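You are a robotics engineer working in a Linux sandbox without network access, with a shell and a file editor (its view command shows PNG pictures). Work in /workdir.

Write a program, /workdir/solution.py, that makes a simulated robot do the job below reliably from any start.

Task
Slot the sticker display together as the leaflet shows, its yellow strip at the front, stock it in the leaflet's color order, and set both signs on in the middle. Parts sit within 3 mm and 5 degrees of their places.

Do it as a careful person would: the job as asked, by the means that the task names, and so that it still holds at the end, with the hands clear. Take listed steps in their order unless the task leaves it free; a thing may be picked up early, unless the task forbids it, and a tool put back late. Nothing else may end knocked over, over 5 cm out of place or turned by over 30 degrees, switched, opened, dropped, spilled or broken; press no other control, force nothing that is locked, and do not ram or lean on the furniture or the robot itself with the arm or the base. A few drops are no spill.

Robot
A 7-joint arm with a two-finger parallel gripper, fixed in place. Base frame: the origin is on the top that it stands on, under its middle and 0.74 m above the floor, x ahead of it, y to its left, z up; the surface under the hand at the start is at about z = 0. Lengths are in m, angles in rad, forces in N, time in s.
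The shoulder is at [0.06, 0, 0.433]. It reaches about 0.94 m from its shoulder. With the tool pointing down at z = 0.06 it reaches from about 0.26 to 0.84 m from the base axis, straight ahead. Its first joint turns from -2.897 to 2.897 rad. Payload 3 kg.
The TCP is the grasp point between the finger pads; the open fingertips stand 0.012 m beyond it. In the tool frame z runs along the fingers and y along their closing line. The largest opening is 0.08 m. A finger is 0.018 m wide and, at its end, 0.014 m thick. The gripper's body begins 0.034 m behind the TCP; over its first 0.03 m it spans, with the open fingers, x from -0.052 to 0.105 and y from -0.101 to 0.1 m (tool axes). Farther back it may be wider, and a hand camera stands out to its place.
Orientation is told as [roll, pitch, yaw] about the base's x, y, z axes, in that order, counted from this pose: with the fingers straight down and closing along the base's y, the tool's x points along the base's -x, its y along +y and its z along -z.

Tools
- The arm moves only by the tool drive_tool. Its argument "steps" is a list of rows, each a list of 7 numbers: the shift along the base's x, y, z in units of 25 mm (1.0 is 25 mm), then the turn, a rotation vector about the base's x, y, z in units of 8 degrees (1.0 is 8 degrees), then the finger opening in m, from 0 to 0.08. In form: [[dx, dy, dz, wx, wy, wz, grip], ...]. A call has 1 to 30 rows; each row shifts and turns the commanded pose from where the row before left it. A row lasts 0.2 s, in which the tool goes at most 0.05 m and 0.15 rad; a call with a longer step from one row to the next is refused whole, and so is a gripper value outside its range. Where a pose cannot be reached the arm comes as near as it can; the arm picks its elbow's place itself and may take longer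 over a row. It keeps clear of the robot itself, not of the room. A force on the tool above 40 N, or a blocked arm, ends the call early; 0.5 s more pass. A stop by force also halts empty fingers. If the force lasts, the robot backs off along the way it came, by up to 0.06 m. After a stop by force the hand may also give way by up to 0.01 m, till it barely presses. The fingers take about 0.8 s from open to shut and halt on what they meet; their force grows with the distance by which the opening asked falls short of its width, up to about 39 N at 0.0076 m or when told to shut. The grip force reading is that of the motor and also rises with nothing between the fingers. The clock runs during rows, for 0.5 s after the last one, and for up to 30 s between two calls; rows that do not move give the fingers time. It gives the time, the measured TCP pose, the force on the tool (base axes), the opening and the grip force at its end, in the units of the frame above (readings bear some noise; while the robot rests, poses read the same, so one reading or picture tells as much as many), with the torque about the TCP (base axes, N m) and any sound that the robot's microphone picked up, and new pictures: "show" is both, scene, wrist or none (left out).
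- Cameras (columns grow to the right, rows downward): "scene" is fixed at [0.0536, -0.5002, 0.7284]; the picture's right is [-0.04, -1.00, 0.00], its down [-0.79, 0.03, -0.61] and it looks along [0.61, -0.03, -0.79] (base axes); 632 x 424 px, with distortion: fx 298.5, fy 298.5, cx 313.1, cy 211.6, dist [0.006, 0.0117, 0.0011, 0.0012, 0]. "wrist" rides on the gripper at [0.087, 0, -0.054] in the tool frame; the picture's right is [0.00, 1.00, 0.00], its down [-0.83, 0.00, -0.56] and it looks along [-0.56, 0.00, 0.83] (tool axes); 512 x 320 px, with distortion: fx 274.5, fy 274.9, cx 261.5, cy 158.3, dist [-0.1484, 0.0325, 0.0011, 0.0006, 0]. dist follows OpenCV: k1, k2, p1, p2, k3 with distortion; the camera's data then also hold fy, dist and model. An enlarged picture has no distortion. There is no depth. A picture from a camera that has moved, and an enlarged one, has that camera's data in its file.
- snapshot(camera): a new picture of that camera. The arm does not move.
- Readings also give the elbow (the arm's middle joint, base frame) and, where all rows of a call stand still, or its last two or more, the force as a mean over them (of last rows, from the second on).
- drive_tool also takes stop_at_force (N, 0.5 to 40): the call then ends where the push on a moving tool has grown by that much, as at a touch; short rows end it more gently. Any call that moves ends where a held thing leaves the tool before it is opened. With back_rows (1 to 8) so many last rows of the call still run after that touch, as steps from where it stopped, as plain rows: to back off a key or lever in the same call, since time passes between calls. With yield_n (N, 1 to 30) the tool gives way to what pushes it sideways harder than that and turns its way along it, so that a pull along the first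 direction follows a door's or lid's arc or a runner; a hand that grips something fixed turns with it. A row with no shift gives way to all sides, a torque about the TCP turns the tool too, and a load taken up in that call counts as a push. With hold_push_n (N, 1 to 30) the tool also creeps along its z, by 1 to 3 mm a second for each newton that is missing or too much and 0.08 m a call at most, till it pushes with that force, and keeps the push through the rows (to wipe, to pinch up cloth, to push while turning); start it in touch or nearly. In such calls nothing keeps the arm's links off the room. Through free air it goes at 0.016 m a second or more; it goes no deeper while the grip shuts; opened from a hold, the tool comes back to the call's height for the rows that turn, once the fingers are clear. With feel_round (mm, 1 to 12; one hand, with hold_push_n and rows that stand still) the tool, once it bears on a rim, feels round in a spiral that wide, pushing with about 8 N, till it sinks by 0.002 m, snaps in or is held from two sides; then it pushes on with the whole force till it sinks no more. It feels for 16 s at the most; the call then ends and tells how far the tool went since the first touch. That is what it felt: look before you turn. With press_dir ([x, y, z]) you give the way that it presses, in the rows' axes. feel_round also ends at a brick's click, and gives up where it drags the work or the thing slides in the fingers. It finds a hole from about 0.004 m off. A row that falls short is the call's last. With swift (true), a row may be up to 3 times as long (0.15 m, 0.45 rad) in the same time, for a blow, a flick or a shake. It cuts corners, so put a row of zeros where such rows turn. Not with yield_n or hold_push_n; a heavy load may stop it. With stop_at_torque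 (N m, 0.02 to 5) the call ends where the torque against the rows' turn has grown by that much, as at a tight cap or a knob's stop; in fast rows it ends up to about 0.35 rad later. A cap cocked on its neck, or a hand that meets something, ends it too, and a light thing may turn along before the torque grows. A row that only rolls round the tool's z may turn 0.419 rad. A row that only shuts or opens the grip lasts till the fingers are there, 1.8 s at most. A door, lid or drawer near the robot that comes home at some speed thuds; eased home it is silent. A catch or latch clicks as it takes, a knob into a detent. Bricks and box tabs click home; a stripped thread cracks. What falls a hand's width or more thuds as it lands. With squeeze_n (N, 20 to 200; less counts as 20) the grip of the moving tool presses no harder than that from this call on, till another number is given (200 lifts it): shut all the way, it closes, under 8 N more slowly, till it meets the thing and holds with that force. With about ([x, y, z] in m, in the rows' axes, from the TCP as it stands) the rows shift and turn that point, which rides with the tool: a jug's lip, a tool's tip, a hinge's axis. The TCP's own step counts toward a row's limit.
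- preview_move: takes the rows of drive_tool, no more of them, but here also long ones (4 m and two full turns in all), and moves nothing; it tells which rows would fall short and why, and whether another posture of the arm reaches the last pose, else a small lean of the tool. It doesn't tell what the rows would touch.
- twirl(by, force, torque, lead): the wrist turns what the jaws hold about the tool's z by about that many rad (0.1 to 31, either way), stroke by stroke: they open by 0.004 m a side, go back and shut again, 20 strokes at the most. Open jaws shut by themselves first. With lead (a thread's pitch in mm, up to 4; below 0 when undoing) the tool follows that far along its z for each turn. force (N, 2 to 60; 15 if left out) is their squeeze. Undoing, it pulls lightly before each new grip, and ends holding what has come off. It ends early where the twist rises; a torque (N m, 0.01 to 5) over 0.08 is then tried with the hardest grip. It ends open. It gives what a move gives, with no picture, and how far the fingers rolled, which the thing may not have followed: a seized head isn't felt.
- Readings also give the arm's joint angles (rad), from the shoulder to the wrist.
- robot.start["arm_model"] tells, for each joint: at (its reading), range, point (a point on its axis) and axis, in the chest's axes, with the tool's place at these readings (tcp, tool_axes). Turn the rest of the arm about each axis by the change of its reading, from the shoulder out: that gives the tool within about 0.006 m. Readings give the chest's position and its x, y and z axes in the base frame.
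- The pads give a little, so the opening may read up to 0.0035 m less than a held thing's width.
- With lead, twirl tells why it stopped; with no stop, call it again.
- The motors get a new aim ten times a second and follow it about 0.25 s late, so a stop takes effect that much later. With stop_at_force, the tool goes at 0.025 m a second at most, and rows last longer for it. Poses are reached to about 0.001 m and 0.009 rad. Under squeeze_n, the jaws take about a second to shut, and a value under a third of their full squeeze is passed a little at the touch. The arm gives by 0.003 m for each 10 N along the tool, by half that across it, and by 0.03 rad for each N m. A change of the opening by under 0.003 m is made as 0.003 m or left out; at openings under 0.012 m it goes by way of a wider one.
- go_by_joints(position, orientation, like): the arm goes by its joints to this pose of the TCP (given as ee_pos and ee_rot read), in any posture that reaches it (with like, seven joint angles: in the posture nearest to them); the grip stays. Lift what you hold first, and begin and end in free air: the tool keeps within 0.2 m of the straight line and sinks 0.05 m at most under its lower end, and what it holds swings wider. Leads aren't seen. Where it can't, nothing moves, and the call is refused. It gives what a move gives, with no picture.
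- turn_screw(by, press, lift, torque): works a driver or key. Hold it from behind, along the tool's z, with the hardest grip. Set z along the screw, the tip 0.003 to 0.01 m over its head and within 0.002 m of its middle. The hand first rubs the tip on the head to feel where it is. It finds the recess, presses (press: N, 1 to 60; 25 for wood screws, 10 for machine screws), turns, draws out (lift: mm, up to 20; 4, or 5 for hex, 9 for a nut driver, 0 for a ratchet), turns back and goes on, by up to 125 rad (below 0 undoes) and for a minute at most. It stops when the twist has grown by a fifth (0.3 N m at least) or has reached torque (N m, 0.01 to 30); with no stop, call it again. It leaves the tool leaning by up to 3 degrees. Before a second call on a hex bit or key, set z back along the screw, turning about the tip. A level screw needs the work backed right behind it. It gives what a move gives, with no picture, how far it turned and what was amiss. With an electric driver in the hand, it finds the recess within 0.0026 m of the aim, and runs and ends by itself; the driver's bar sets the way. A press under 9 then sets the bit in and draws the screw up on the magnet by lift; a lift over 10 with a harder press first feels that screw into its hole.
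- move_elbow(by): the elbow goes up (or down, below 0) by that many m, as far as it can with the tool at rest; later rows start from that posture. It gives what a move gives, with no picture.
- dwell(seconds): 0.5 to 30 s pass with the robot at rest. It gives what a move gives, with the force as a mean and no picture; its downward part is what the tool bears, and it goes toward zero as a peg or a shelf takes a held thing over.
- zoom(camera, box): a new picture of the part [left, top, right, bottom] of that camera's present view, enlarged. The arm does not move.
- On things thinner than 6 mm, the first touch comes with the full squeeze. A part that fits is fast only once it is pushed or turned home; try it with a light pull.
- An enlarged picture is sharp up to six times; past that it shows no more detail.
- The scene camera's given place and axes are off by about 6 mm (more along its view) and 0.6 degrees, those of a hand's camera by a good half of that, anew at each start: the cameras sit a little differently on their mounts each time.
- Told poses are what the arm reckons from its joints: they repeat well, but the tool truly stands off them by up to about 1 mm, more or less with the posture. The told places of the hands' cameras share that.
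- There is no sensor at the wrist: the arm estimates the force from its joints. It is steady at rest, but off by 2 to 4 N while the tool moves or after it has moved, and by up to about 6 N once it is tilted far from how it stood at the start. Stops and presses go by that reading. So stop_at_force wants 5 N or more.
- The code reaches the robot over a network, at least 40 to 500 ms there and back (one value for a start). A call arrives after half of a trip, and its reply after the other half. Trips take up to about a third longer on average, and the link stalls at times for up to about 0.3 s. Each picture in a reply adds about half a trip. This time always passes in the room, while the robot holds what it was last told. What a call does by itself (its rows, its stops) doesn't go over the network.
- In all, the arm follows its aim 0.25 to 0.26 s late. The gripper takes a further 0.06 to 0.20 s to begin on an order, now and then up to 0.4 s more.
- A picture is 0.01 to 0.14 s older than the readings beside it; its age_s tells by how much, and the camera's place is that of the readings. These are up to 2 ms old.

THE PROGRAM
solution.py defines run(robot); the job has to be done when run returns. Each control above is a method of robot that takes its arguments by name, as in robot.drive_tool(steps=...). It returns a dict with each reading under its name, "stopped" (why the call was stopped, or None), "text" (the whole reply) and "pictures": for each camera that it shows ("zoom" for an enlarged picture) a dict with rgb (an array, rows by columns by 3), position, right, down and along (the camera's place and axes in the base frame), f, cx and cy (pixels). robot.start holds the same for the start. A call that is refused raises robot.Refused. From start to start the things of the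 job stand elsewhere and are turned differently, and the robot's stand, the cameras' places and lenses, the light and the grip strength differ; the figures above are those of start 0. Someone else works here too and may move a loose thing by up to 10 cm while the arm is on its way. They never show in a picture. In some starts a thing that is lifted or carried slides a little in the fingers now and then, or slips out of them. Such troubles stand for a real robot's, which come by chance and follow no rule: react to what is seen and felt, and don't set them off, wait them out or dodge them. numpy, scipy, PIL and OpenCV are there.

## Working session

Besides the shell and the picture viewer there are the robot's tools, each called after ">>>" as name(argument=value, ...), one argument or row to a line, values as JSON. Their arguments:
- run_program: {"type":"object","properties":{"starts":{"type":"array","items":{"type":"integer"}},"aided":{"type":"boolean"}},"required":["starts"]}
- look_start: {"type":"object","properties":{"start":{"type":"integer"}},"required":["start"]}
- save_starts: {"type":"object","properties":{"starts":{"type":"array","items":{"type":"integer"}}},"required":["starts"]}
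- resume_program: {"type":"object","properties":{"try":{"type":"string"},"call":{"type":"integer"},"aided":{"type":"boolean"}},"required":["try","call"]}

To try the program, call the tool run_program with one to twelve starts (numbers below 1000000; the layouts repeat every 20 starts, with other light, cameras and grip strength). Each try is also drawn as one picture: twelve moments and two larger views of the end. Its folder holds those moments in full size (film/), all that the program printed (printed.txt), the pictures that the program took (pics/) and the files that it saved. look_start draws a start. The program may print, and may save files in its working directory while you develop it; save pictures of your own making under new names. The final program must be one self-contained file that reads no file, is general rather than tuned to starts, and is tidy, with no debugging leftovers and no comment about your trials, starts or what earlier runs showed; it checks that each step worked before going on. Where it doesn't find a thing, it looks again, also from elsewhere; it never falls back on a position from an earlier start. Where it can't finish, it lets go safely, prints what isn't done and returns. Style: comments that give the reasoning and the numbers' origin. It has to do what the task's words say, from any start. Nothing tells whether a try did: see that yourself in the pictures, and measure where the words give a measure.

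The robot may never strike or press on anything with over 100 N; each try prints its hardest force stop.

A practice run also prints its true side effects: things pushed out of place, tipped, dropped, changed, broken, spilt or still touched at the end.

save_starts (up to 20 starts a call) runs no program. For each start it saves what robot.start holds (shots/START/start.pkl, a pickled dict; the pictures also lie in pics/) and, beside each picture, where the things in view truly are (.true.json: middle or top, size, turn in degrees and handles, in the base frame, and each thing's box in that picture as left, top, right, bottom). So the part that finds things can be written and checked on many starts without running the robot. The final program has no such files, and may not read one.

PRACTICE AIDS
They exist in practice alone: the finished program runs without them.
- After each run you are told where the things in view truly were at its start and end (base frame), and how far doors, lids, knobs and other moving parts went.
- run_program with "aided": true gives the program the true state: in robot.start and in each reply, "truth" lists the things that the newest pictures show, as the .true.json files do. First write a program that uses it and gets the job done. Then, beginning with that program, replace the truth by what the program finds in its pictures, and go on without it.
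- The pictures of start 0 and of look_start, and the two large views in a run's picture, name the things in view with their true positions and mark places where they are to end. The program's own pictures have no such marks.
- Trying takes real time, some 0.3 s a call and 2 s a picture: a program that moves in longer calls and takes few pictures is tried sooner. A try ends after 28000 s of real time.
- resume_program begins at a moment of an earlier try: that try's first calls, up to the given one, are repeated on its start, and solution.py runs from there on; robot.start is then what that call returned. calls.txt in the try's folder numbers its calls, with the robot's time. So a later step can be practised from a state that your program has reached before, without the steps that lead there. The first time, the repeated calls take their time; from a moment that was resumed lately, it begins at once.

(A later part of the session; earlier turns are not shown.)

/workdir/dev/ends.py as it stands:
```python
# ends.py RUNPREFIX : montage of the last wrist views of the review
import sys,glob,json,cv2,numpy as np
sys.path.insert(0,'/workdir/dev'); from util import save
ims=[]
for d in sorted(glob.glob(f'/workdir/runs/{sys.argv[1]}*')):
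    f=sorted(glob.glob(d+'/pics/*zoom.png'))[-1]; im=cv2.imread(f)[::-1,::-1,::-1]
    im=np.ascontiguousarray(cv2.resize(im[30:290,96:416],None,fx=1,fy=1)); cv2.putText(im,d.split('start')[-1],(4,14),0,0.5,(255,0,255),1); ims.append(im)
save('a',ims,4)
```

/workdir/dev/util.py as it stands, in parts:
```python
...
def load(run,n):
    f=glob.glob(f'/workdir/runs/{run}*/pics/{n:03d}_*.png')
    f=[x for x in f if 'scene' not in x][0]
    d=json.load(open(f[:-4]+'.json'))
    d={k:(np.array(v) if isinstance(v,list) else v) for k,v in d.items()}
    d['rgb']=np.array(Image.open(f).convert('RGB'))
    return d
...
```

>>> run_program(
  starts=[260,261,262,267,268,269,272,274,275,277,278,279],
)

```text
start 260: the program ran to its end; ended at 790 s after 346 calls; force stops 0; side effects: none; picture: runs/060_start260/film.png
truly, at the start (base frame, m): low step middle [0.301, -0.219, 0.021], turned -133.0 degrees; high step middle [0.262, -0.191, 0.033], turned 45.0 degrees; stepped side middle [0.38, -0.112, 0.06], turned 45.0 degrees; stepped side middle [0.426, -0.066, 0.06], turned 45.0 degrees; slotted rail middle [0.463, -0.393, 0.02], turned 45.0 degrees; slotted rail middle [0.424, -0.354, 0.02], turned 45.0 degrees; slotted rail middle [0.385, -0.315, 0.02], turned 45.0 degrees; back panel middle [0.346, -0.276, 0.032], turned 45.0 degrees; red sticker box middle [0.717, 0.03, 0.041], turned 77.0 degrees; orange sticker box middle [0.675, -0.158, 0.041], turned 10.0 degrees; yellow sticker box middle [0.878, 0.017, 0.041], turned -80.0 degrees; green sticker box middle [0.583, -0.278, 0.041], turned -61.0 degrees; teal sticker box middle [0.865, 0.087, 0.041], turned 26.0 degrees; blue sticker box middle [0.774, -0.063, 0.041], turned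 -106.0 degrees; purple sticker box middle [0.803, -0.107, 0.041], turned 30.0 degrees; pink sticker box middle [0.643, 0.208, 0.041], turned 85.0 degrees
truly, at the end (base frame, m): stepped side middle [0.608, -0.078, 0.07], turned 45.0 degrees; stepped side middle [0.502, -0.183, 0.07], turned 45.0 degrees; slotted rail middle [0.564, -0.139, 0.062], turned 45.0 degrees; slotted rail middle [0.581, -0.157, 0.038], turned 45.0 degrees; slotted rail middle [0.547, -0.122, 0.086], turned 45.0 degrees; back panel middle [0.529, -0.105, 0.098], turned 45.0 degrees; red sticker box middle [0.538, -0.181, 0.059], turned 45.0 degrees; orange sticker box middle [0.571, -0.147, 0.059], turned 45.0 degrees; yellow sticker box middle [0.606, -0.115, 0.059], turned 45.0 degrees; green sticker box middle [0.521, -0.165, 0.083], turned 45.0 degrees; teal sticker box middle [0.555, -0.131, 0.083], turned 45.0 degrees; blue sticker box middle [0.587, -0.097, 0.083], turned -135.0 degrees; purple sticker box middle [0.504, -0.147, 0.107], turned 45.0 degrees; pink sticker box middle [0.538, -0.114, 0.107], turned 45.0 degrees; brown sticker box middle [0.57, -0.08, 0.107], turned 45.0 degrees; large sign middle [0.529, -0.105, 0.146], turned 45.0 degrees
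The display is built, stocked and signed.

start 261: the program ran to its end; ended at 826 s after 372 calls; force stops 0; side effects: none; picture: runs/060_start261/film.png
truly, at the start (base frame, m): low step middle [0.375, -0.163, 0.021], turned 45.0 degrees; high step middle [0.332, -0.12, 0.033], turned 45.0 degrees; stepped side middle [0.451, -0.041, 0.06], turned 45.0 degrees; stepped side middle [0.497, 0.005, 0.06], turned 45.0 degrees; slotted rail middle [0.534, -0.322, 0.02], turned 45.0 degrees; slotted rail middle [0.495, -0.283, 0.02], turned 45.0 degrees; slotted rail middle [0.456, -0.244, 0.02], turned 45.0 degrees; back panel middle [0.417, -0.205, 0.032], turned 45.0 degrees; red sticker box middle [0.726, 0.043, 0.041], turned 152.0 degrees; orange sticker box middle [0.841, -0.041, 0.041], turned 56.0 degrees; yellow sticker box middle [0.872, 0.168, 0.041], turned 149.0 degrees; green sticker box middle [0.87, 0.022, 0.041], turned -36.0 degrees; teal sticker box middle [0.91, 0.074, 0.041], turned 28.0 degrees; blue sticker box middle [0.695, 0.115, 0.041], turned 60.0 degrees; purple sticker box middle [0.823, 0.066, 0.041], turned 161.0 degrees; pink sticker box middle [0.779, 0.279, 0.041], turned -162.0 degrees
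truly, at the end (base frame, m): high step middle [0.611, -0.045, 0.051], turned 45.0 degrees; stepped side middle [0.678, -0.007, 0.07], turned 45.0 degrees; stepped side middle [0.573, -0.114, 0.07], turned 45.0 degrees; slotted rail middle [0.617, -0.052, 0.086], turned 45.0 degrees; slotted rail middle [0.652, -0.086, 0.038], turned 45.0 degrees; slotted rail middle [0.634, -0.069, 0.062], turned 45.0 degrees; back panel middle [0.6, -0.035, 0.098], turned 45.0 degrees; red sticker box middle [0.609, -0.111, 0.059], turned 45.0 degrees; orange sticker box middle [0.643, -0.078, 0.059], turned 46.0 degrees; yellow sticker box middle [0.676, -0.044, 0.059], turned -135.0 degrees; green sticker box middle [0.591, -0.094, 0.083], turned -135.0 degrees; teal sticker box middle [0.625, -0.061, 0.083], turned 45.0 degrees; blue sticker box middle [0.659, -0.027, 0.083], turned -135.0 degrees; purple sticker box middle [0.575, -0.076, 0.107], turned -135.0 degrees; pink sticker box middle [0.609, -0.044, 0.107], turned -135.0 degrees; brown sticker box middle [0.641, -0.011, 0.107], turned 45.0 degrees
The display is built, stocked and signed.

start 262: the program ran to its end; ended at 691 s after 340 calls; force stops 0; side effects: none; picture: runs/060_start262/film.png
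truly, at the start (base frame, m): low step middle [0.25, -0.18, 0.021], turned 0.0 degrees; high step middle [0.25, -0.12, 0.033], turned 0.0 degrees; stepped side middle [0.39, -0.148, 0.06], turned 0.0 degrees; stepped side middle [0.455, -0.148, 0.06], turned 0.0 degrees; slotted rail middle [0.25, -0.405, 0.02], turned 0.0 degrees; slotted rail middle [0.25, -0.35, 0.02], turned 0.0 degrees; slotted rail middle [0.25, -0.295, 0.02], turned 0.0 degrees; back panel middle [0.25, -0.24, 0.032], turned 0.0 degrees; red sticker box middle [0.464, -0.398, 0.041], turned 173.0 degrees; orange sticker box middle [0.763, -0.307, 0.041], turned 38.0 degrees; yellow sticker box middle [0.637, -0.438, 0.041], turned 118.0 degrees; green sticker box middle [0.544, -0.411, 0.041], turned 168.0 degrees; teal sticker box middle [0.863, -0.188, 0.041], turned 152.0 degrees; blue sticker box middle [0.674, -0.37, 0.041], turned -143.0 degrees; purple sticker box middle [0.495, -0.129, 0.041], turned 161.0 degrees; pink sticker box middle [0.73, -0.183, 0.041], turned -18.0 degrees
truly, at the end (base frame, m): stepped side middle [0.425, -0.285, 0.07], turned 0.0 degrees; stepped side middle [0.574, -0.285, 0.07], turned 0.0 degrees; slotted rail middle [0.5, -0.273, 0.086], turned 0.0 degrees; slotted rail middle [0.5, -0.322, 0.038], turned 0.0 degrees; slotted rail middle [0.499, -0.297, 0.062], turned 0.0 degrees; back panel middle [0.5, -0.249, 0.098], turned 0.0 degrees; red sticker box middle [0.452, -0.309, 0.059], turned -180.0 degrees; orange sticker box middle [0.5, -0.309, 0.059], turned 0.0 degrees; yellow sticker box middle [0.547, -0.31, 0.059], turned -180.0 degrees; green sticker box middle [0.453, -0.286, 0.083], turned 180.0 degrees; teal sticker box middle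 [0.499, -0.285, 0.083], turned -180.0 degrees; blue sticker box middle [0.548, -0.285, 0.083], turned 180.0 degrees; purple sticker box middle [0.452, -0.262, 0.107], turned 180.0 degrees; pink sticker box middle [0.499, -0.262, 0.107], turned 180.0 degrees; brown sticker box middle [0.547, -0.261, 0.107], turned 180.0 degrees; large sign middle [0.501, -0.249, 0.146], turned 0.0 degrees
The display is built, stocked and signed.

start 267: the program ran to its end; ended at 915 s after 403 calls; force stops 0; side effects: none; picture: runs/060_start267/film.png
truly, at the start (base frame, m): low step middle [0.259, -0.146, 0.021], turned 40.0 degrees; high step middle [0.262, -0.049, 0.033], turned 45.0 degrees; stepped side middle [0.38, 0.03, 0.06], turned 45.0 degrees; stepped side middle [0.426, 0.076, 0.06], turned 45.0 degrees; slotted rail middle [0.463, -0.251, 0.02], turned 45.0 degrees; slotted rail middle [0.424, -0.212, 0.02], turned 45.0 degrees; slotted rail middle [0.385, -0.173, 0.02], turned 45.0 degrees; back panel middle [0.346, -0.134, 0.032], turned 45.0 degrees; red sticker box middle [0.802, 0.076, 0.041], turned -59.0 degrees; orange sticker box middle [0.845, 0.336, 0.023], turned 51.0 degrees; yellow sticker box middle [0.75, 0.143, 0.041], turned -163.0 degrees; green sticker box middle [0.719, 0.221, 0.041], turned 133.0 degrees; teal sticker box middle [0.907, 0.179, 0.041], turned 163.0 degrees; blue sticker box middle [0.49, 0.185, 0.041], turned 41.0 degrees; purple sticker box middle [0.624, 0.223, 0.041], turned 18.0 degrees; pink sticker box middle [0.764, 0.023, 0.041], turned -68.0 degrees
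truly, at the end (base frame, m): high step middle [0.54, 0.027, 0.051], turned 45.0 degrees; stepped side middle [0.608, 0.064, 0.07], turned 45.0 degrees; stepped side middle [0.503, -0.042, 0.07], turned 45.0 degrees; slotted rail middle [0.547, 0.02, 0.086], turned 45.0 degrees; slotted rail middle [0.581, -0.015, 0.038], turned 45.0 degrees; slotted rail middle [0.564, 0.002, 0.062], turned 45.0 degrees; back panel middle [0.53, 0.037, 0.098], turned 45.0 degrees; red sticker box middle [0.538, -0.04, 0.059], turned -135.0 degrees; orange sticker box middle [0.572, -0.005, 0.059], turned 45.0 degrees; yellow sticker box middle [0.607, 0.027, 0.059], turned -135.0 degrees; green sticker box middle [0.52, -0.022, 0.083], turned 45.0 degrees; teal sticker box middle [0.554, 0.011, 0.083], turned 45.0 degrees; blue sticker box middle [0.59, 0.045, 0.083], turned 46.0 degrees; purple sticker box middle [0.504, -0.005, 0.107], turned -135.0 degrees; pink sticker box middle [0.538, 0.027, 0.107], turned -135.0 degrees; brown sticker box middle [0.571, 0.061, 0.107], turned -135.0 degrees
The display is built, stocked and signed.

start 268: the program ran to its end; ended at 811 s after 353 calls; force stops 0; side effects: none; picture: runs/060_start268/film.png
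truly, at the start (base frame, m): low step middle [0.304, -0.233, 0.021], turned 45.0 degrees; high step middle [0.262, -0.191, 0.033], turned 45.0 degrees; stepped side middle [0.38, -0.112, 0.06], turned 45.0 degrees; stepped side middle [0.426, -0.066, 0.06], turned 45.0 degrees; slotted rail middle [0.463, -0.393, 0.02], turned 45.0 degrees; slotted rail middle [0.424, -0.354, 0.02], turned 45.0 degrees; slotted rail middle [0.385, -0.315, 0.02], turned 45.0 degrees; back panel middle [0.346, -0.276, 0.032], turned 45.0 degrees; red sticker box middle [0.674, -0.166, 0.041], turned -105.0 degrees; orange sticker box middle [0.536, 0.01, 0.041], turned 137.0 degrees; yellow sticker box middle [0.611, 0.065, 0.041], turned -78.0 degrees; green sticker box middle [0.539, 0.065, 0.041], turned -45.0 degrees; teal sticker box middle [0.887, -0.013, 0.041], turned -34.0 degrees; blue sticker box middle [0.716, -0.189, 0.041], turned 46.0 degrees; purple sticker box middle [0.757, 0.136, 0.041], turned -137.0 degrees; pink sticker box middle [0.791, -0.045, 0.041], turned -170.0 degrees
truly, at the end (base frame, m): stepped side middle [0.608, -0.078, 0.07], turned 45.0 degrees; stepped side middle [0.503, -0.184, 0.07], turned 45.0 degrees; slotted rail middle [0.564, -0.139, 0.062], turned 45.0 degrees; slotted rail middle [0.582, -0.157, 0.038], turned 45.0 degrees; slotted rail middle [0.547, -0.122, 0.086], turned 45.0 degrees; back panel middle [0.53, -0.105, 0.098], turned 45.0 degrees; red sticker box middle [0.538, -0.181, 0.059], turned -135.0 degrees; orange sticker box middle [0.572, -0.148, 0.059], turned 45.0 degrees; yellow sticker box middle [0.605, -0.114, 0.059], turned -135.0 degrees; green sticker box middle [0.521, -0.165, 0.083], turned -135.0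 degrees; teal sticker box middle [0.555, -0.132, 0.083], turned 45.0 degrees; blue sticker box middle [0.587, -0.097, 0.083], turned 44.0 degrees; purple sticker box middle [0.504, -0.148, 0.107], turned -135.0 degrees; pink sticker box middle [0.538, -0.114, 0.107], turned -135.0 degrees; brown sticker box middle [0.571, -0.081, 0.107], turned 45.0 degrees; large sign middle [0.528, -0.107, 0.146], turned 45.0 degrees
The display is built, stocked and signed.

start 269: the program ran to its end; ended at 817 s after 377 calls; force stops 0; side effects: none; picture: runs/060_start269/film.png
truly, at the start (base frame, m): low step middle [0.304, -0.233, 0.021], turned 45.0 degrees; high step middle [0.262, -0.191, 0.033], turned 45.0 degrees; stepped side middle [0.38, -0.112, 0.06], turned 45.0 degrees; stepped side middle [0.426, -0.066, 0.06], turned 45.0 degrees; slotted rail middle [0.463, -0.393, 0.02], turned 45.0 degrees; slotted rail middle [0.424, -0.354, 0.02], turned 45.0 degrees; slotted rail middle [0.385, -0.315, 0.02], turned 45.0 degrees; back panel middle [0.346, -0.276, 0.032], turned 45.0 degrees; red sticker box middle [0.732, 0.182, 0.041], turned -44.0 degrees; orange sticker box middle [0.605, 0.19, 0.041], turned -170.0 degrees; yellow sticker box middle [0.657, 0.091, 0.041], turned 167.0 degrees; green sticker box middle [0.694, 0.223, 0.041], turned 47.0 degrees; teal sticker box middle [0.889, -0.016, 0.041], turned 156.0 degrees; blue sticker box middle [0.657, -0.192, 0.041], turned -136.0 degrees; purple sticker box middle [0.757, 0.094, 0.041], turned -114.0 degrees; pink sticker box middle [0.871, 0.059, 0.041], turned 166.0 degrees
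truly, at the end (base frame, m): stepped side middle [0.502, -0.184, 0.07], turned 45.0 degrees; stepped side middle [0.607, -0.078, 0.07], turned 45.0 degrees; slotted rail middle [0.546, -0.122, 0.086], turned 45.0 degrees; slotted rail middle [0.58, -0.157, 0.038], turned 45.0 degrees; slotted rail middle [0.563, -0.14, 0.062], turned 45.0 degrees; back panel middle [0.529, -0.105, 0.098], turned 45.0 degrees; red sticker box middle [0.538, -0.181, 0.059], turned -135.0 degrees; orange sticker box middle [0.571, -0.147, 0.059], turned -135.0 degrees; yellow sticker box middle [0.605, -0.115, 0.059], turned 45.0 degrees; green sticker box middle [0.521, -0.164, 0.083], turned 45.0 degrees; teal sticker box middle [0.555, -0.131, 0.083], turned -135.0 degrees; blue sticker box middle [0.588, -0.096, 0.083], turned -134.0 degrees; purple sticker box middle [0.504, -0.147, 0.107], turned -135.0 degrees; pink sticker box middle [0.538, -0.114, 0.107], turned -135.0 degrees; brown sticker box middle [0.57, -0.079, 0.107], turned 45.0 degrees; large sign middle [0.529, -0.104, 0.146], turned 45.0 degrees
The display is built, stocked and signed.

start 272: the program ran to its end; ended at 1043 s after 415 calls; force stops 0; side effects: none; picture: runs/060_start272/film.png
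truly, at the start (base frame, m): low step middle [0.298, -0.264, 0.021], turned 57.0 degrees; high step middle [0.262, -0.191, 0.033], turned 45.0 degrees; stepped side middle [0.38, -0.112, 0.06], turned 45.0 degrees; stepped side middle [0.426, -0.066, 0.06], turned 45.0 degrees; slotted rail middle [0.463, -0.393, 0.02], turned 45.0 degrees; slotted rail middle [0.424, -0.354, 0.02], turned 45.0 degrees; slotted rail middle [0.385, -0.315, 0.02], turned 45.0 degrees; back panel middle [0.346, -0.276, 0.032], turned 45.0 degrees; red sticker box middle [0.913, 0.005, 0.041], turned -140.0 degrees; orange sticker box middle [0.736, 0.192, 0.041], turned 176.0 degrees; yellow sticker box middle [0.783, -0.093, 0.041], turned -48.0 degrees; green sticker box middle [0.678, 0.001, 0.041], turned -136.0 degrees; teal sticker box middle [0.85, 0.061, 0.041], turned 19.0 degrees; blue sticker box middle [0.687, 0.141, 0.041], turned -115.0 degrees; purple sticker box middle [0.762, 0.006, 0.041], turned -77.0 degrees; pink sticker box middle [0.781, 0.125, 0.041], turned 19.0 degrees
truly, at the end (base frame, m): stepped side middle [0.608, -0.078, 0.07], turned 45.0 degrees; stepped side middle [0.502, -0.183, 0.07], turned 45.0 degrees; slotted rail middle [0.546, -0.122, 0.086], turned 45.0 degrees; slotted rail middle [0.581, -0.157, 0.038], turned 45.0 degrees; slotted rail middle [0.564, -0.139, 0.062], turned 45.0 degrees; back panel middle [0.529, -0.104, 0.098], turned 45.0 degrees; red sticker box middle [0.54, -0.18, 0.059], turned -135.0 degrees; orange sticker box middle [0.573, -0.147, 0.059], turned -135.0 degrees; yellow sticker box middle [0.605, -0.114, 0.059], turned -135.0 degrees; green sticker box middle [0.52, -0.164, 0.083], turned -135.0 degrees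; teal sticker box middle [0.555, -0.131, 0.083], turned 45.0 degrees; blue sticker box middle [0.587, -0.098, 0.083], turned -135.0 degrees; purple sticker box middle [0.505, -0.147, 0.107], turned -135.0 degrees; pink sticker box middle [0.538, -0.114, 0.107], turned 45.0 degrees; brown sticker box middle [0.572, -0.081, 0.107], turned -135.0 degrees; large sign middle [0.529, -0.105, 0.146], turned 45.0 degrees
The display is built, stocked and signed.

start 274: the program ran to its end; ended at 760 s after 346 calls; force stops 0; side effects: none; picture: runs/060_start274/film.png
truly, at the start (base frame, m): low step middle [0.25, -0.13, 0.021], turned 0.0 degrees; high step middle [0.25, -0.07, 0.033], turned 0.0 degrees; stepped side middle [0.39, -0.098, 0.06], turned 0.0 degrees; stepped side middle [0.455, -0.098, 0.06], turned 0.0 degrees; slotted rail middle [0.25, -0.355, 0.02], turned 0.0 degrees; slotted rail middle [0.25, -0.3, 0.02], turned 0.0 degrees; slotted rail middle [0.25, -0.245, 0.02], turned 0.0 degrees; back panel middle [0.25, -0.19, 0.032], turned 0.0 degrees; red sticker box middle [0.87, -0.315, 0.041], turned -10.0 degrees; orange sticker box middle [0.735, -0.278, 0.041], turned 153.0 degrees; yellow sticker box middle [0.637, -0.107, 0.041], turned 153.0 degrees; green sticker box middle [0.749, -0.151, 0.041], turned -60.0 degrees; teal sticker box middle [0.837, -0.361, 0.041], turned -38.0 degrees; blue sticker box middle [0.627, -0.263, 0.041], turned 89.0 degrees; purple sticker box middle [0.746, -0.219, 0.041], turned -104.0 degrees; pink sticker box middle [0.682, -0.347, 0.041], turned -58.0 degrees
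truly, at the end (base frame, m): stepped side middle [0.575, -0.234, 0.07], turned 0.0 degrees; stepped side middle [0.426, -0.235, 0.07], turned 0.0 degrees; slotted rail middle [0.5, -0.247, 0.062], turned 0.0 degrees; slotted rail middle [0.5, -0.271, 0.038], turned 0.0 degrees; slotted rail middle [0.5, -0.223, 0.086], turned 0.0 degrees; back panel middle [0.5, -0.198, 0.098], turned 0.0 degrees; red sticker box middle [0.452, -0.259, 0.059], turned 0.0 degrees; orange sticker box middle [0.5, -0.259, 0.059], turned -180.0 degrees; yellow sticker box middle [0.548, -0.258, 0.059], turned 180.0 degrees; green sticker box middle [0.452, -0.235, 0.083], turned 0.0 degrees; teal sticker box middle [0.5, -0.235, 0.083], turned -180.0 degrees; blue sticker box middle [0.548, -0.235, 0.083], turned 180.0 degrees; purple sticker box middle [0.452, -0.211, 0.107], turned -180.0 degrees; pink sticker box middle [0.5, -0.211, 0.107], turned 0.0 degrees; brown sticker box middle [0.547, -0.211, 0.107], turned -180.0 degrees; large sign middle [0.5, -0.198, 0.146], turned 0.0 degrees
The display is built, stocked and signed.

start 275: the program ran to its end; ended at 720 s after 338 calls; force stops 0; side effects: none; picture: runs/060_start275/film.png
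truly, at the start (base frame, m): low step middle [0.269, 0.085, 0.021], turned 45.0 degrees; high step middle [0.226, 0.127, 0.033], turned 45.0 degrees; stepped side middle [0.345, 0.206, 0.06], turned 45.0 degrees; stepped side middle [0.391, 0.252, 0.06], turned 45.0 degrees; slotted rail middle [0.428, -0.074, 0.02], turned 45.0 degrees; slotted rail middle [0.389, -0.035, 0.02], turned 45.0 degrees; slotted rail middle [0.35, 0.003, 0.02], turned 45.0 degrees; back panel middle [0.311, 0.042, 0.032], turned 45.0 degrees; red sticker box middle [0.585, 0.355, 0.041], turned -14.0 degrees; orange sticker box middle [0.677, 0.148, 0.041], turned 97.0 degrees; yellow sticker box middle [0.675, 0.537, 0.041], turned -43.0 degrees; green sticker box middle [0.82, 0.281, 0.041], turned 57.0 degrees; teal sticker box middle [0.512, 0.42, 0.041], turned 32.0 degrees; blue sticker box middle [0.682, 0.247, 0.041], turned 155.0 degrees; purple sticker box middle [0.62, 0.121, 0.041], turned -40.0 degrees; pink sticker box middle [0.743, 0.416, 0.041], turned 148.0 degrees
truly, at the end (base frame, m): high step middle [0.504, 0.203, 0.051], turned 45.0 degrees; stepped side middle [0.572, 0.241, 0.07], turned 45.0 degrees; stepped side middle [0.467, 0.135, 0.07], turned 45.0 degrees; slotted rail middle [0.528, 0.18, 0.062], turned 45.0 degrees; slotted rail middle [0.545, 0.162, 0.038], turned 45.0 degrees; slotted rail middle [0.511, 0.197, 0.086], turned 45.0 degrees; back panel middle [0.493, 0.214, 0.098], turned 45.0 degrees; red sticker box middle [0.502, 0.138, 0.059], turned -135.0 degrees; orange sticker box middle [0.536, 0.171, 0.059], turned 45.0 degrees; yellow sticker box middle [0.57, 0.204, 0.059], turned 45.0 degrees; green sticker box middle [0.485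, 0.155, 0.083], turned 45.0 degrees; teal sticker box middle [0.52, 0.188, 0.083], turned 45.0 degrees; blue sticker box middle [0.554, 0.222, 0.083], turned -135.0 degrees; purple sticker box middle [0.469, 0.171, 0.107], turned 45.0 degrees; pink sticker box middle [0.502, 0.205, 0.107], turned -135.0 degrees; brown sticker box middle [0.536, 0.239, 0.107], turned -135.0 degrees
The display is built, stocked and signed.

start 277: the program ran to its end; ended at 814 s after 395 calls; force stops 0; side effects: none; picture: runs/060_start277/film.png
truly, at the start (base frame, m): low step middle [0.15, -0.28, 0.021], turned 0.0 degrees; high step middle [0.15, -0.22, 0.033], turned 0.0 degrees; stepped side middle [0.29, -0.248, 0.06], turned 0.0 degrees; stepped side middle [0.355, -0.248, 0.06], turned 0.0 degrees; slotted rail middle [0.15, -0.505, 0.02], turned 0.0 degrees; slotted rail middle [0.15, -0.45, 0.02], turned 0.0 degrees; slotted rail middle [0.15, -0.395, 0.02], turned 0.0 degrees; back panel middle [0.15, -0.34, 0.032], turned 0.0 degrees; red sticker box middle [0.621, -0.503, 0.041], turned 101.0 degrees; orange sticker box middle [0.723, -0.199, 0.041], turned 57.0 degrees; yellow sticker box middle [0.75, -0.28, 0.041], turned -96.0 degrees; green sticker box middle [0.635, -0.398, 0.041], turned 139.0 degrees; teal sticker box middle [0.719, -0.452, 0.041], turned 11.0 degrees; blue sticker box middle [0.54, -0.308, 0.041], turned -105.0 degrees; purple sticker box middle [0.554, -0.368, 0.041], turned 42.0 degrees; pink sticker box middle [0.591, -0.28, 0.041], turned 163.0 degrees
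truly, at the end (base frame, m): stepped side middle [0.475, -0.385, 0.07], turned 0.0 degrees; stepped side middle [0.326, -0.384, 0.07], turned 0.0 degrees; slotted rail middle [0.401, -0.421, 0.038], turned 0.0 degrees; slotted rail middle [0.401, -0.397, 0.062], turned 0.0 degrees; slotted rail middle [0.401, -0.373, 0.086], turned 0.0 degrees; back panel middle [0.401, -0.348, 0.098], turned 0.0 degrees; red sticker box middle [0.352, -0.407, 0.059], turned 180.0 degrees; orange sticker box middle [0.399, -0.408, 0.059], turned 0.0 degrees; yellow sticker box middle [0.447, -0.408, 0.059], turned 180.0 degrees; green sticker box middle [0.353, -0.385, 0.083], turned 180.0 degrees; teal sticker box middle [0.4, -0.385, 0.083], turned 0.0 degrees; blue sticker box middle [0.447, -0.384, 0.083], turned 180.0 degrees; purple sticker box middle [0.352, -0.36, 0.107], turned 0.0 degrees; pink sticker box middle [0.4, -0.361, 0.107], turned 0.0 degrees; brown sticker box middle [0.449, -0.362, 0.107], turned 180.0 degrees; large sign middle [0.402, -0.348, 0.146], turned 0.0 degrees
The display is built, stocked and signed.

start 278: the program ran to its end; ended at 751 s after 363 calls; force stops 0; side effects: none; picture: runs/060_start278/film.png
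truly, at the start (base frame, m): low step middle [0.304, -0.233, 0.021], turned 45.0 degrees; high step middle [0.262, -0.191, 0.033], turned 45.0 degrees; stepped side middle [0.38, -0.112, 0.06], turned 45.0 degrees; stepped side middle [0.426, -0.066, 0.06], turned 45.0 degrees; slotted rail middle [0.463, -0.393, 0.02], turned 45.0 degrees; slotted rail middle [0.424, -0.354, 0.02], turned 45.0 degrees; slotted rail middle [0.385, -0.315, 0.02], turned 45.0 degrees; back panel middle [0.346, -0.276, 0.032], turned 45.0 degrees; red sticker box middle [0.818, 0.059, 0.041], turned -23.0 degrees; orange sticker box middle [0.614, 0.208, 0.041], turned 116.0 degrees; yellow sticker box middle [0.625, -0.216, 0.041], turned 65.0 degrees; green sticker box middle [0.682, 0.113, 0.041], turned -72.0 degrees; teal sticker box middle [0.923, 0.018, 0.041], turned -24.0 degrees; blue sticker box middle [0.864, -0.045, 0.041], turned -123.0 degrees; purple sticker box middle [0.665, -0.163, 0.041], turned 65.0 degrees; pink sticker box middle [0.869, 0.088, 0.041], turned -134.0 degrees
truly, at the end (base frame, m): stepped side middle [0.502, -0.184, 0.07], turned 45.0 degrees; stepped side middle [0.608, -0.079, 0.07], turned 45.0 degrees; slotted rail middle [0.564, -0.14, 0.062], turned 45.0 degrees; slotted rail middle [0.581, -0.157, 0.038], turned 45.0 degrees; slotted rail middle [0.547, -0.123, 0.086], turned 45.0 degrees; back panel middle [0.529, -0.105, 0.098], turned 45.0 degrees; red sticker box middle [0.538, -0.183, 0.059], turned 45.0 degrees; orange sticker box middle [0.572, -0.148, 0.059], turned 45.0 degrees; yellow sticker box middle [0.605, -0.115, 0.059], turned 45.0 degrees; green sticker box middle [0.521, -0.165, 0.083], turned -135.0 degrees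; teal sticker box middle [0.554, -0.131, 0.083], turned -135.0 degrees; blue sticker box middle [0.59, -0.098, 0.083], turned 45.0 degrees; purple sticker box middle [0.505, -0.148, 0.107], turned 45.0 degrees; pink sticker box middle [0.539, -0.115, 0.107], turned -135.0 degrees; brown sticker box middle [0.571, -0.079, 0.107], turned -135.0 degrees; large sign middle [0.53, -0.105, 0.146], turned 45.0 degrees
The display is built, stocked and signed.

start 279: the program ran to its end; ended at 1139 s after 440 calls; force stops 0; side effects: none; picture: runs/060_start279/film.png
truly, at the start (base frame, m): low step middle [0.304, -0.233, 0.021], turned 45.0 degrees; high step middle [0.262, -0.191, 0.033], turned 45.0 degrees; stepped side middle [0.38, -0.112, 0.06], turned 45.0 degrees; stepped side middle [0.426, -0.066, 0.06], turned 45.0 degrees; slotted rail middle [0.463, -0.393, 0.02], turned 45.0 degrees; slotted rail middle [0.424, -0.354, 0.02], turned 45.0 degrees; slotted rail middle [0.385, -0.315, 0.02], turned 45.0 degrees; back panel middle [0.346, -0.276, 0.032], turned 45.0 degrees; red sticker box middle [0.798, 0.071, 0.041], turned 57.0 degrees; orange sticker box middle [0.871, -0.037, 0.041], turned 73.0 degrees; yellow sticker box middle [0.72, 0.229, 0.041], turned -70.0 degrees; green sticker box middle [0.656, -0.181, 0.041], turned -155.0 degrees; teal sticker box middle [0.863, 0.066, 0.041], turned 130.0 degrees; blue sticker box middle [0.721, -0.19, 0.041], turned -93.0 degrees; purple sticker box middle [0.661, 0.032, 0.041], turned 160.0 degrees; pink sticker box middle [0.542, 0.072, 0.041], turned -5.0 degrees
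truly, at the end (base frame, m): stepped side middle [0.608, -0.078, 0.07], turned 45.0 degrees; stepped side middle [0.502, -0.183, 0.07], turned 45.0 degrees; slotted rail middle [0.564, -0.139, 0.062], turned 45.0 degrees; slotted rail middle [0.581, -0.156, 0.038], turned 45.0 degrees; slotted rail middle [0.546, -0.122, 0.086], turned 45.0 degrees; back panel middle [0.529, -0.105, 0.098], turned 45.0 degrees; red sticker box middle [0.538, -0.181, 0.059], turned 45.0 degrees; orange sticker box middle [0.572, -0.148, 0.059], turned 45.0 degrees; yellow sticker box middle [0.605, -0.114, 0.059], turned -134.0 degrees; green sticker box middle [0.521, -0.164, 0.083], turned -135.0 degrees; teal sticker box middle [0.555, -0.13, 0.083], turned 45.0 degrees; blue sticker box middle [0.587, -0.097, 0.083], turned -135.0 degrees; purple sticker box middle [0.504, -0.147, 0.107], turned -135.0 degrees; pink sticker box middle [0.539, -0.113, 0.107], turned 45.0 degrees; brown sticker box middle [0.57, -0.08, 0.107], turned -135.0 degrees; large sign middle [0.529, -0.105, 0.146], turned 45.0 degrees
The display is built, stocked and signed.
```

```bash
cd /workdir; cmp solution.py /tmp/final_060.py && cmp solution.py runs/060_start279/solution.py && echo "file = tested file"; python3 dev/ends.py 060; grep -n "^BOX_PITCH\|^RAIL_Y\|^SIDE_X" solution.py
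cat > /tmp/meas.py <<'E'
import numpy as np, importlib.util
spec=importlib.util.spec_from_file_location('s','/workdir/solution.py'); S=importlib.util.module_from_spec(spec); spec.loader.exec_module(S)
# true end positions (mm): base middle, yaw, 2 sides, 3 rails + panel, 9 boxes, header if listed
b=(555.1,-131.1); b2=(555.1,10.6)
R={
260:(b,45,"502 -183 608 -78|581 -157 564 -139 547 -122 529 -105|538 -181 571 -147 606 -115 521 -165 555 -131 587 -97 504 -147 538 -114 570 -80|529 -105"),
261:((625.8,-60.1),45,"573 -114 678 -7|652 -86 634 -69 617 -52 600 -35|609 -111 643 -78 676 -44 591 -94 625 -61 659 -27 575 -76 609 -44 641 -11|"),
262:((500,-285),0,"425 -285 574 -285|500 -322 499 -297 500 -273 500 -249|452 -309 500 -309 547 -310 453 -286 499 -285 548 -285 452 -262 499 -262 547 -261|501 -249"),
267:(b2,45,"503 -42 608 64|581 -15 564 2 547 20 530 37|538 -40 572 -5 607 27 520 -22 554 11 590 45 504 -5 538 27 571 61|"),
268:(b,45,"503 -184 608 -78|582 -157 564 -139 547 -122 530 -105|538 -181 572 -148 605 -114 521 -165 555 -132 587 -97 504 -148 538 -114 571 -81|528 -107"),
269:(b,45,"502 -184 607 -78|580 -157 563 -140 546 -122 529 -105|538 -181 571 -147 605 -115 521 -164 555 -131 588 -96 504 -147 538 -114 570 -79|529 -104"),
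272:(b,45,"502 -183 608 -78|581 -157 564 -139 546 -122 529 -104|540 -180 573 -147 605 -114 520 -164 555 -131 587 -98 505 -147 538 -114 572 -81|529 -105"),
274:((500,-235),0,"426 -235 575 -234|500 -271 500 -247 500 -223 500 -198|452 -259 500 -259 548 -258 452 -235 500 -235 548 -235 452 -211 500 -211 547 -211|500 -198"),
275:((519.7,187.4),45,"467 135 572 241|545 162 528 180 511 197 493 214|502 138 536 171 570 204 485 155 520 188 554 222 469 171 502 205 536 239|"),
277:((400,-385),0,"326 -384 475 -385|401 -421 401 -397 401 -373 401 -348|352 -407 399 -408 447 -408 353 -385 400 -385 447 -384 352 -360 400 -361 449 -362|402 -348"),
278:(b,45,"502 -184 608 -79|581 -157 564 -140 547 -123 529 -105|538 -183 572 -148 605 -115 521 -165 554 -131 590 -98 505 -148 539 -115 571 -79|530 -105"),
279:(b,45,"502 -183 608 -78|581 -156 564 -139 546 -122 529 -105|538 -181 572 -148 605 -114 521 -164 555 -130 587 -97 504 -147 539 -113 570 -80|529 -105")}
Y=np.array(S.RAIL_Y); P=S.BOX_PITCH
want=[[(-S.SIDE_X,0),(S.SIDE_X,0)],[(0,y) for y in Y],[((c-1)*P,(Y[r]+Y[r+1])/2) for r in range(3) for c in range(3)],[(0,Y[3])]]
for n,(c,yaw,s) in R.items():
    a=np.radians(yaw); M=np.array([[np.cos(a),np.sin(a)],[-np.sin(a),np.cos(a)]])
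    print(n,[None if not g else round(float(np.linalg.norm((np.array(g.split(),float).reshape(-1,2)-c)@M.T-w,axis=1).max()),1) for g,w in zip(s.split('|'),want)])
E
python3 /tmp/meas.py
python3 - <<'E'
import glob,json
for d in sorted(glob.glob('/workdir/runs/060_*')):
    f=[(p[-13:-10],json.load(open(p))['f']) for p in sorted(glob.glob(d+'/pics/*_zoom.json'))]
    print(d[-3:],'close studies at',[n for n,v in f if 400<v<620][1::3])
E
```

```text
file = tested file
289:SIDE_X = 74.55                                # the two slots
293:RAIL_Y = (-36.75, -12.25, 12.25, 36.75)       # the sides' notches; the last takes the back panel
295:BOX_PITCH = 47
260 [0.9, 0.8, 2.0, 0.2]
261 [1.2, 0.9, 1.7, None]
262 [0.5, 1.0, 1.8, 1.2]
267 [0.7, 1.0, 2.0, None]
268 [0.6, 0.9, 1.6, 2.2]
269 [0.9, 1.1, 2.0, 1.1]
272 [0.9, 1.1, 1.9, 0.2]
274 [1.1, 0.8, 1.8, 0.2]
275 [1.0, 1.3, 2.1, None]
277 [1.1, 1.2, 2.7, 2.0]
278 [0.6, 0.8, 1.8, 0.9]
279 [0.9, 1.1, 1.6, 0.2]
260 close studies at ['192', '283', '324']
261 close studies at ['091', '146', '187']
262 close studies at ['185']
267 close studies at ['096', '249']
268 close studies at ['095', '286']
269 close studies at ['083', '101', '119', '262']
272 close studies at ['176', '199', '222', '439']
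274 close studies at ['179']
275 close studies at ['172']
277 close studies at ['076', '366']
278 close studies at ['174', '341']
279 close studies at ['076', '109', '138', '162', '186', '231', '312', '352', '418']
```

View /workdir/v/a.png

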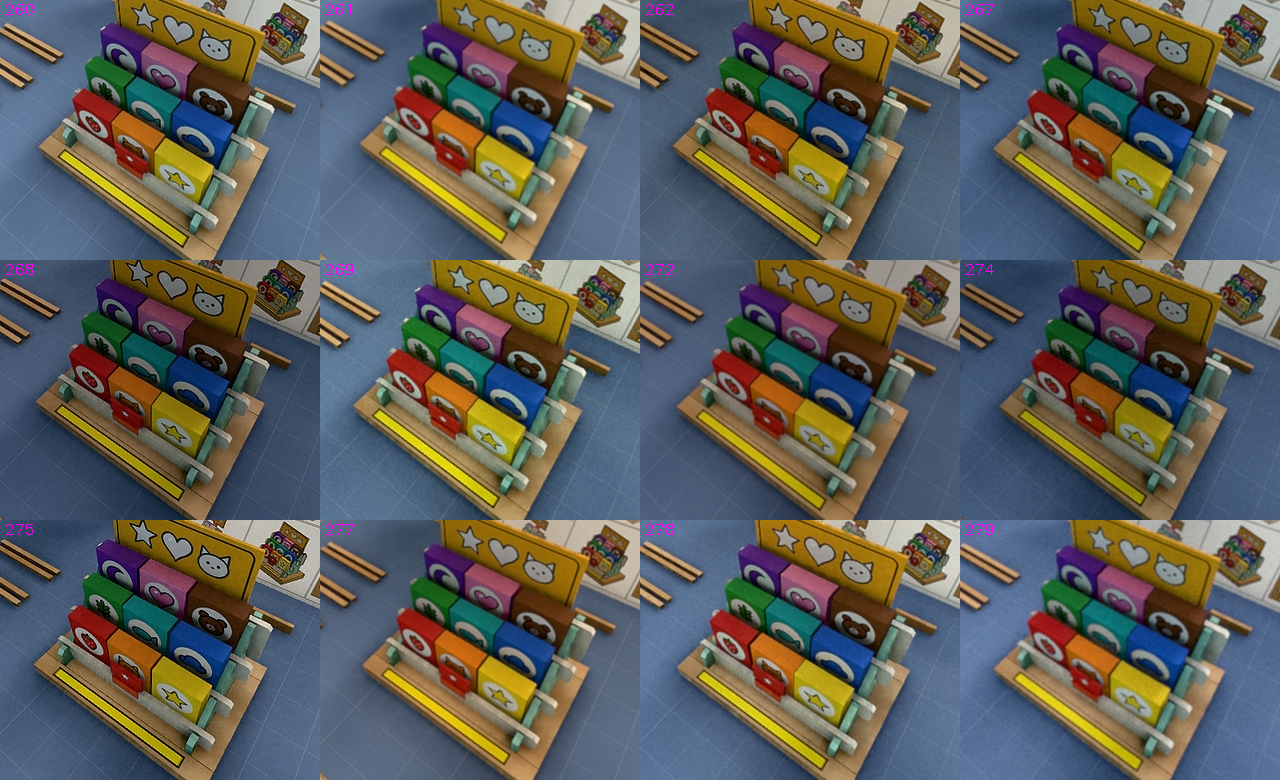

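```bash
cd /workdir && python3 - <<'E'
import glob,json,cv2,numpy as np
ims=[]
for d in sorted(glob.glob('runs/060_*')):
    f=[p for p in sorted(glob.glob(d+'/pics/*_zoom.json')) if 400<json.load(open(p))['f']<620][1::3]
    for p in f:
        im=cv2.resize(cv2.imread(p[:-5]+'.png'),(256,160),interpolation=cv2.INTER_AREA)[::-1,::-1].copy(); cv2.putText(im,d[-3:]+' '+p[-13:-10],(4,14),0,.5,(255,0,255),1); ims.append(im)
while len(ims)%6: ims.append(ims[0]*0)
cv2.imwrite('v/b.png',np.vstack([np.hstack(ims[i:i+6]) for i in range(0,len(ims),6)]))
E
head -30 solution.py
```

```text
"""Slots the sticker display together, stocks it in the leaflet's colour order and sets both signs on.

The hand camera surveys the mat and reads the leaflet. Each part is then carried to its place in the leaflet's
order, with a look before the grip, a look at it in the fingers, a way in by touch and a look at the result.
What is in the hand's way, has fallen or has been moved is found and carried by the same means.
"""

import collections
import contextlib
import copy
import functools
import itertools

import cv2
import numpy as np
from scipy.ndimage import distance_transform_edt, maximum_filter1d
from scipy.optimize import linear_sum_assignment
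from scipy.spatial import ConvexHull, KDTree
from scipy.spatial.transform import Rotation

MM = 0.001
DEG = np.pi / 180
EX, EY, EZ = np.eye(3)


# ----------------------------------------------------------------------------
# Frames: 4 x 4 matrices, metres
# ----------------------------------------------------------------------------

def frame(origin=(0, 0, 0), axes=None):
```

View /workdir/v/b.png

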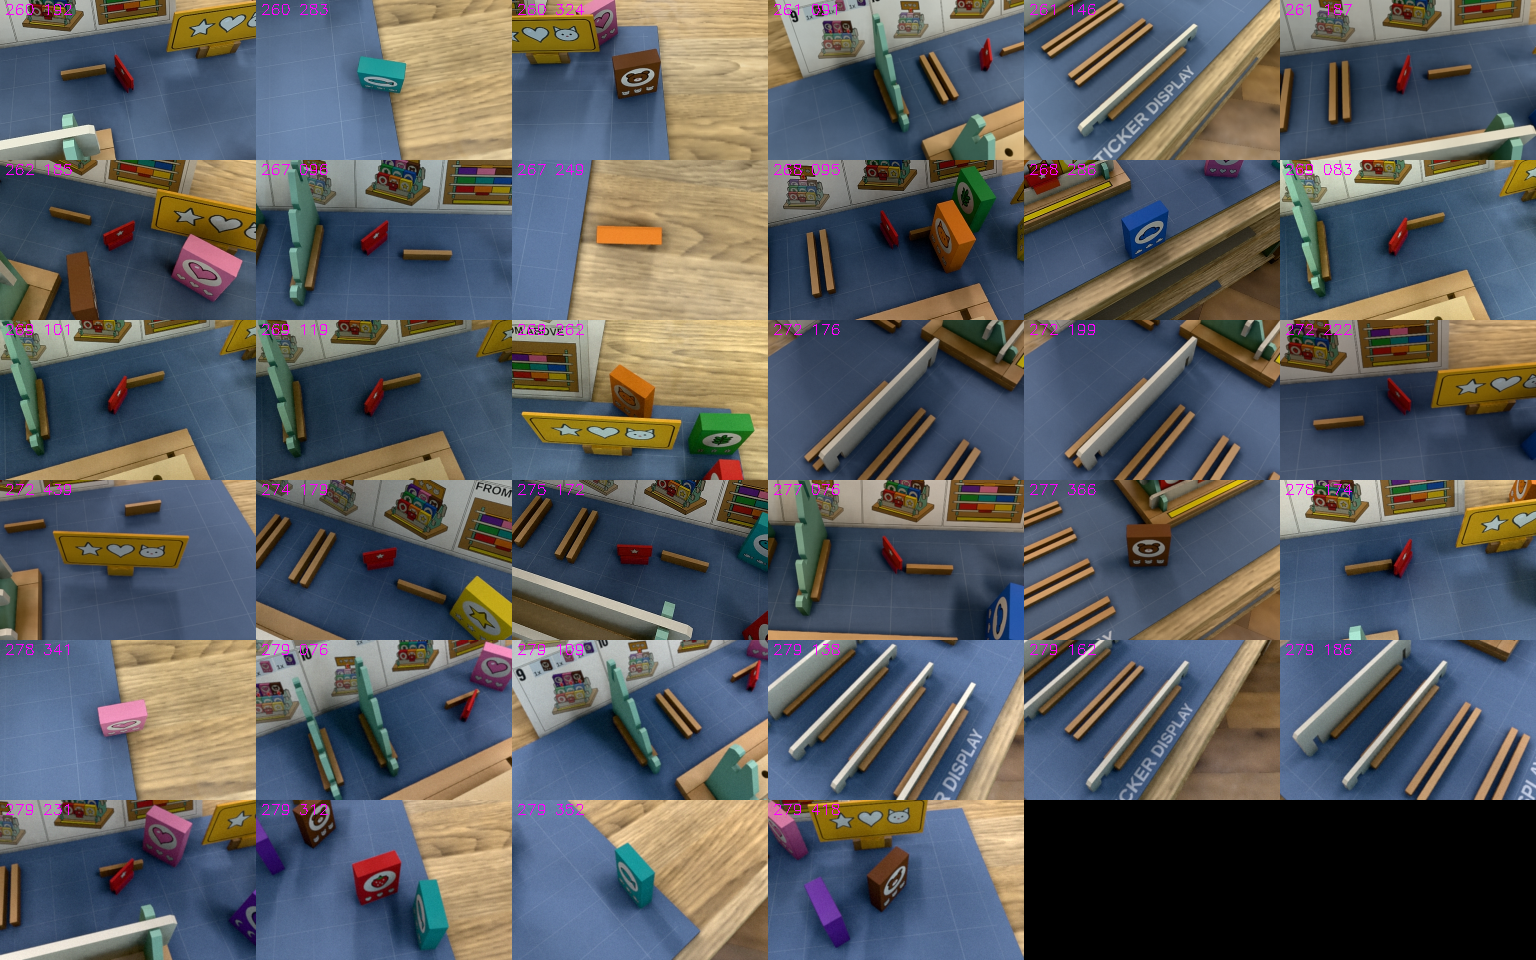

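```bash
cd /workdir && python3 - <<'E'
import glob,cv2,numpy as np
ims=[]
for run,lo,hi in (('272',158,215),('272',418,456),('277',348,368)):
    for p in sorted(glob.glob(f'runs/060_start{run}/pics/*_zoom.png')):
        if lo<=int(p[-12:-9])<=hi:
            im=cv2.resize(cv2.imread(p),(256,160),interpolation=cv2.INTER_AREA)[::-1,::-1].copy(); cv2.putText(im,run+' '+p[-12:-9],(4,14),0,.5,(255,0,255),1); ims.append(im)
while len(ims)%6: ims.append(ims[0]*0)
cv2.imwrite('v/b.png',np.vstack([np.hstack(ims[i:i+6]) for i in range(0,len(ims),6)]))
E
```

```text
(no output)
```

View /workdir/v/b.png

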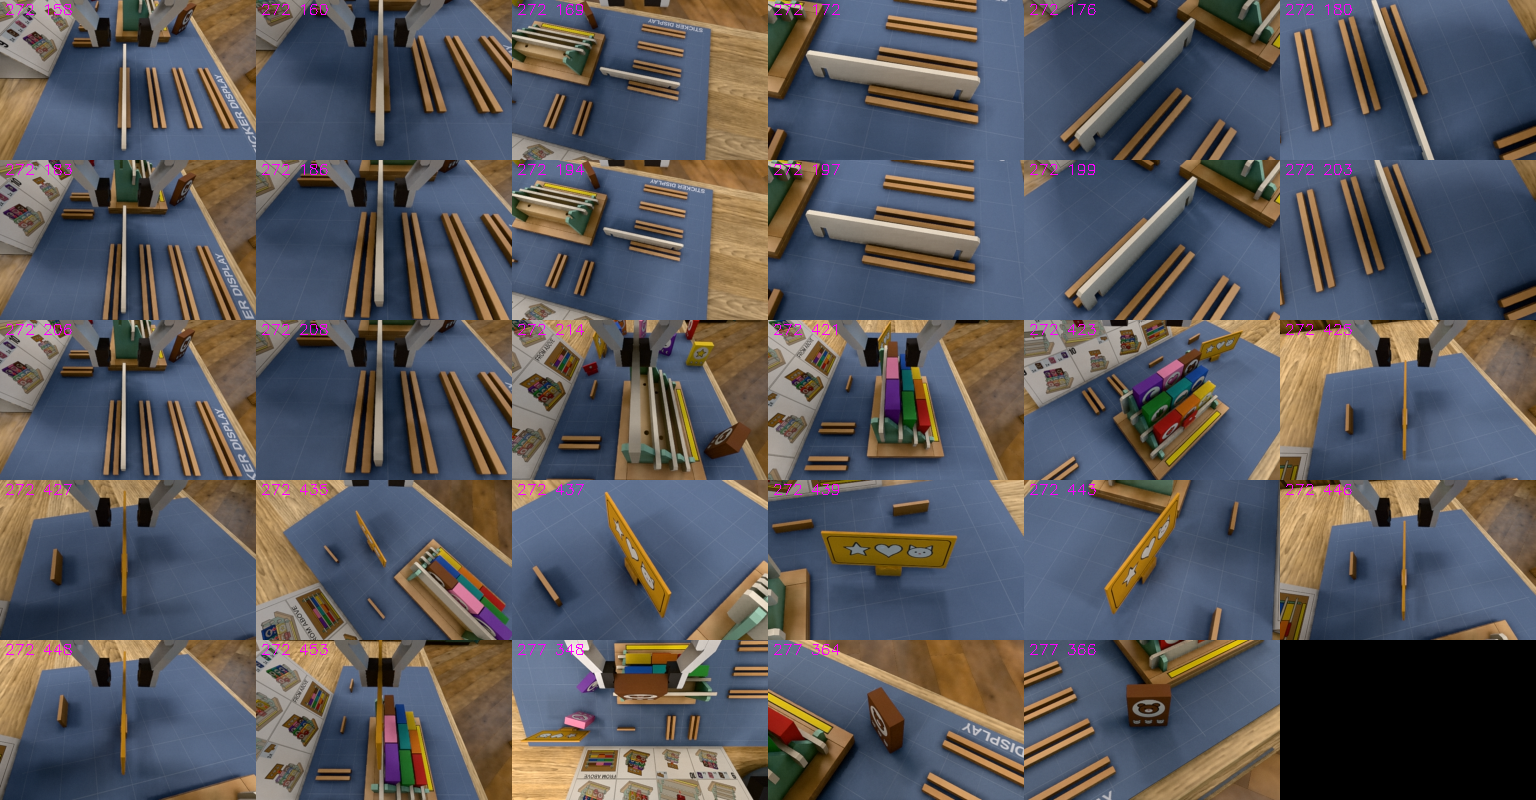

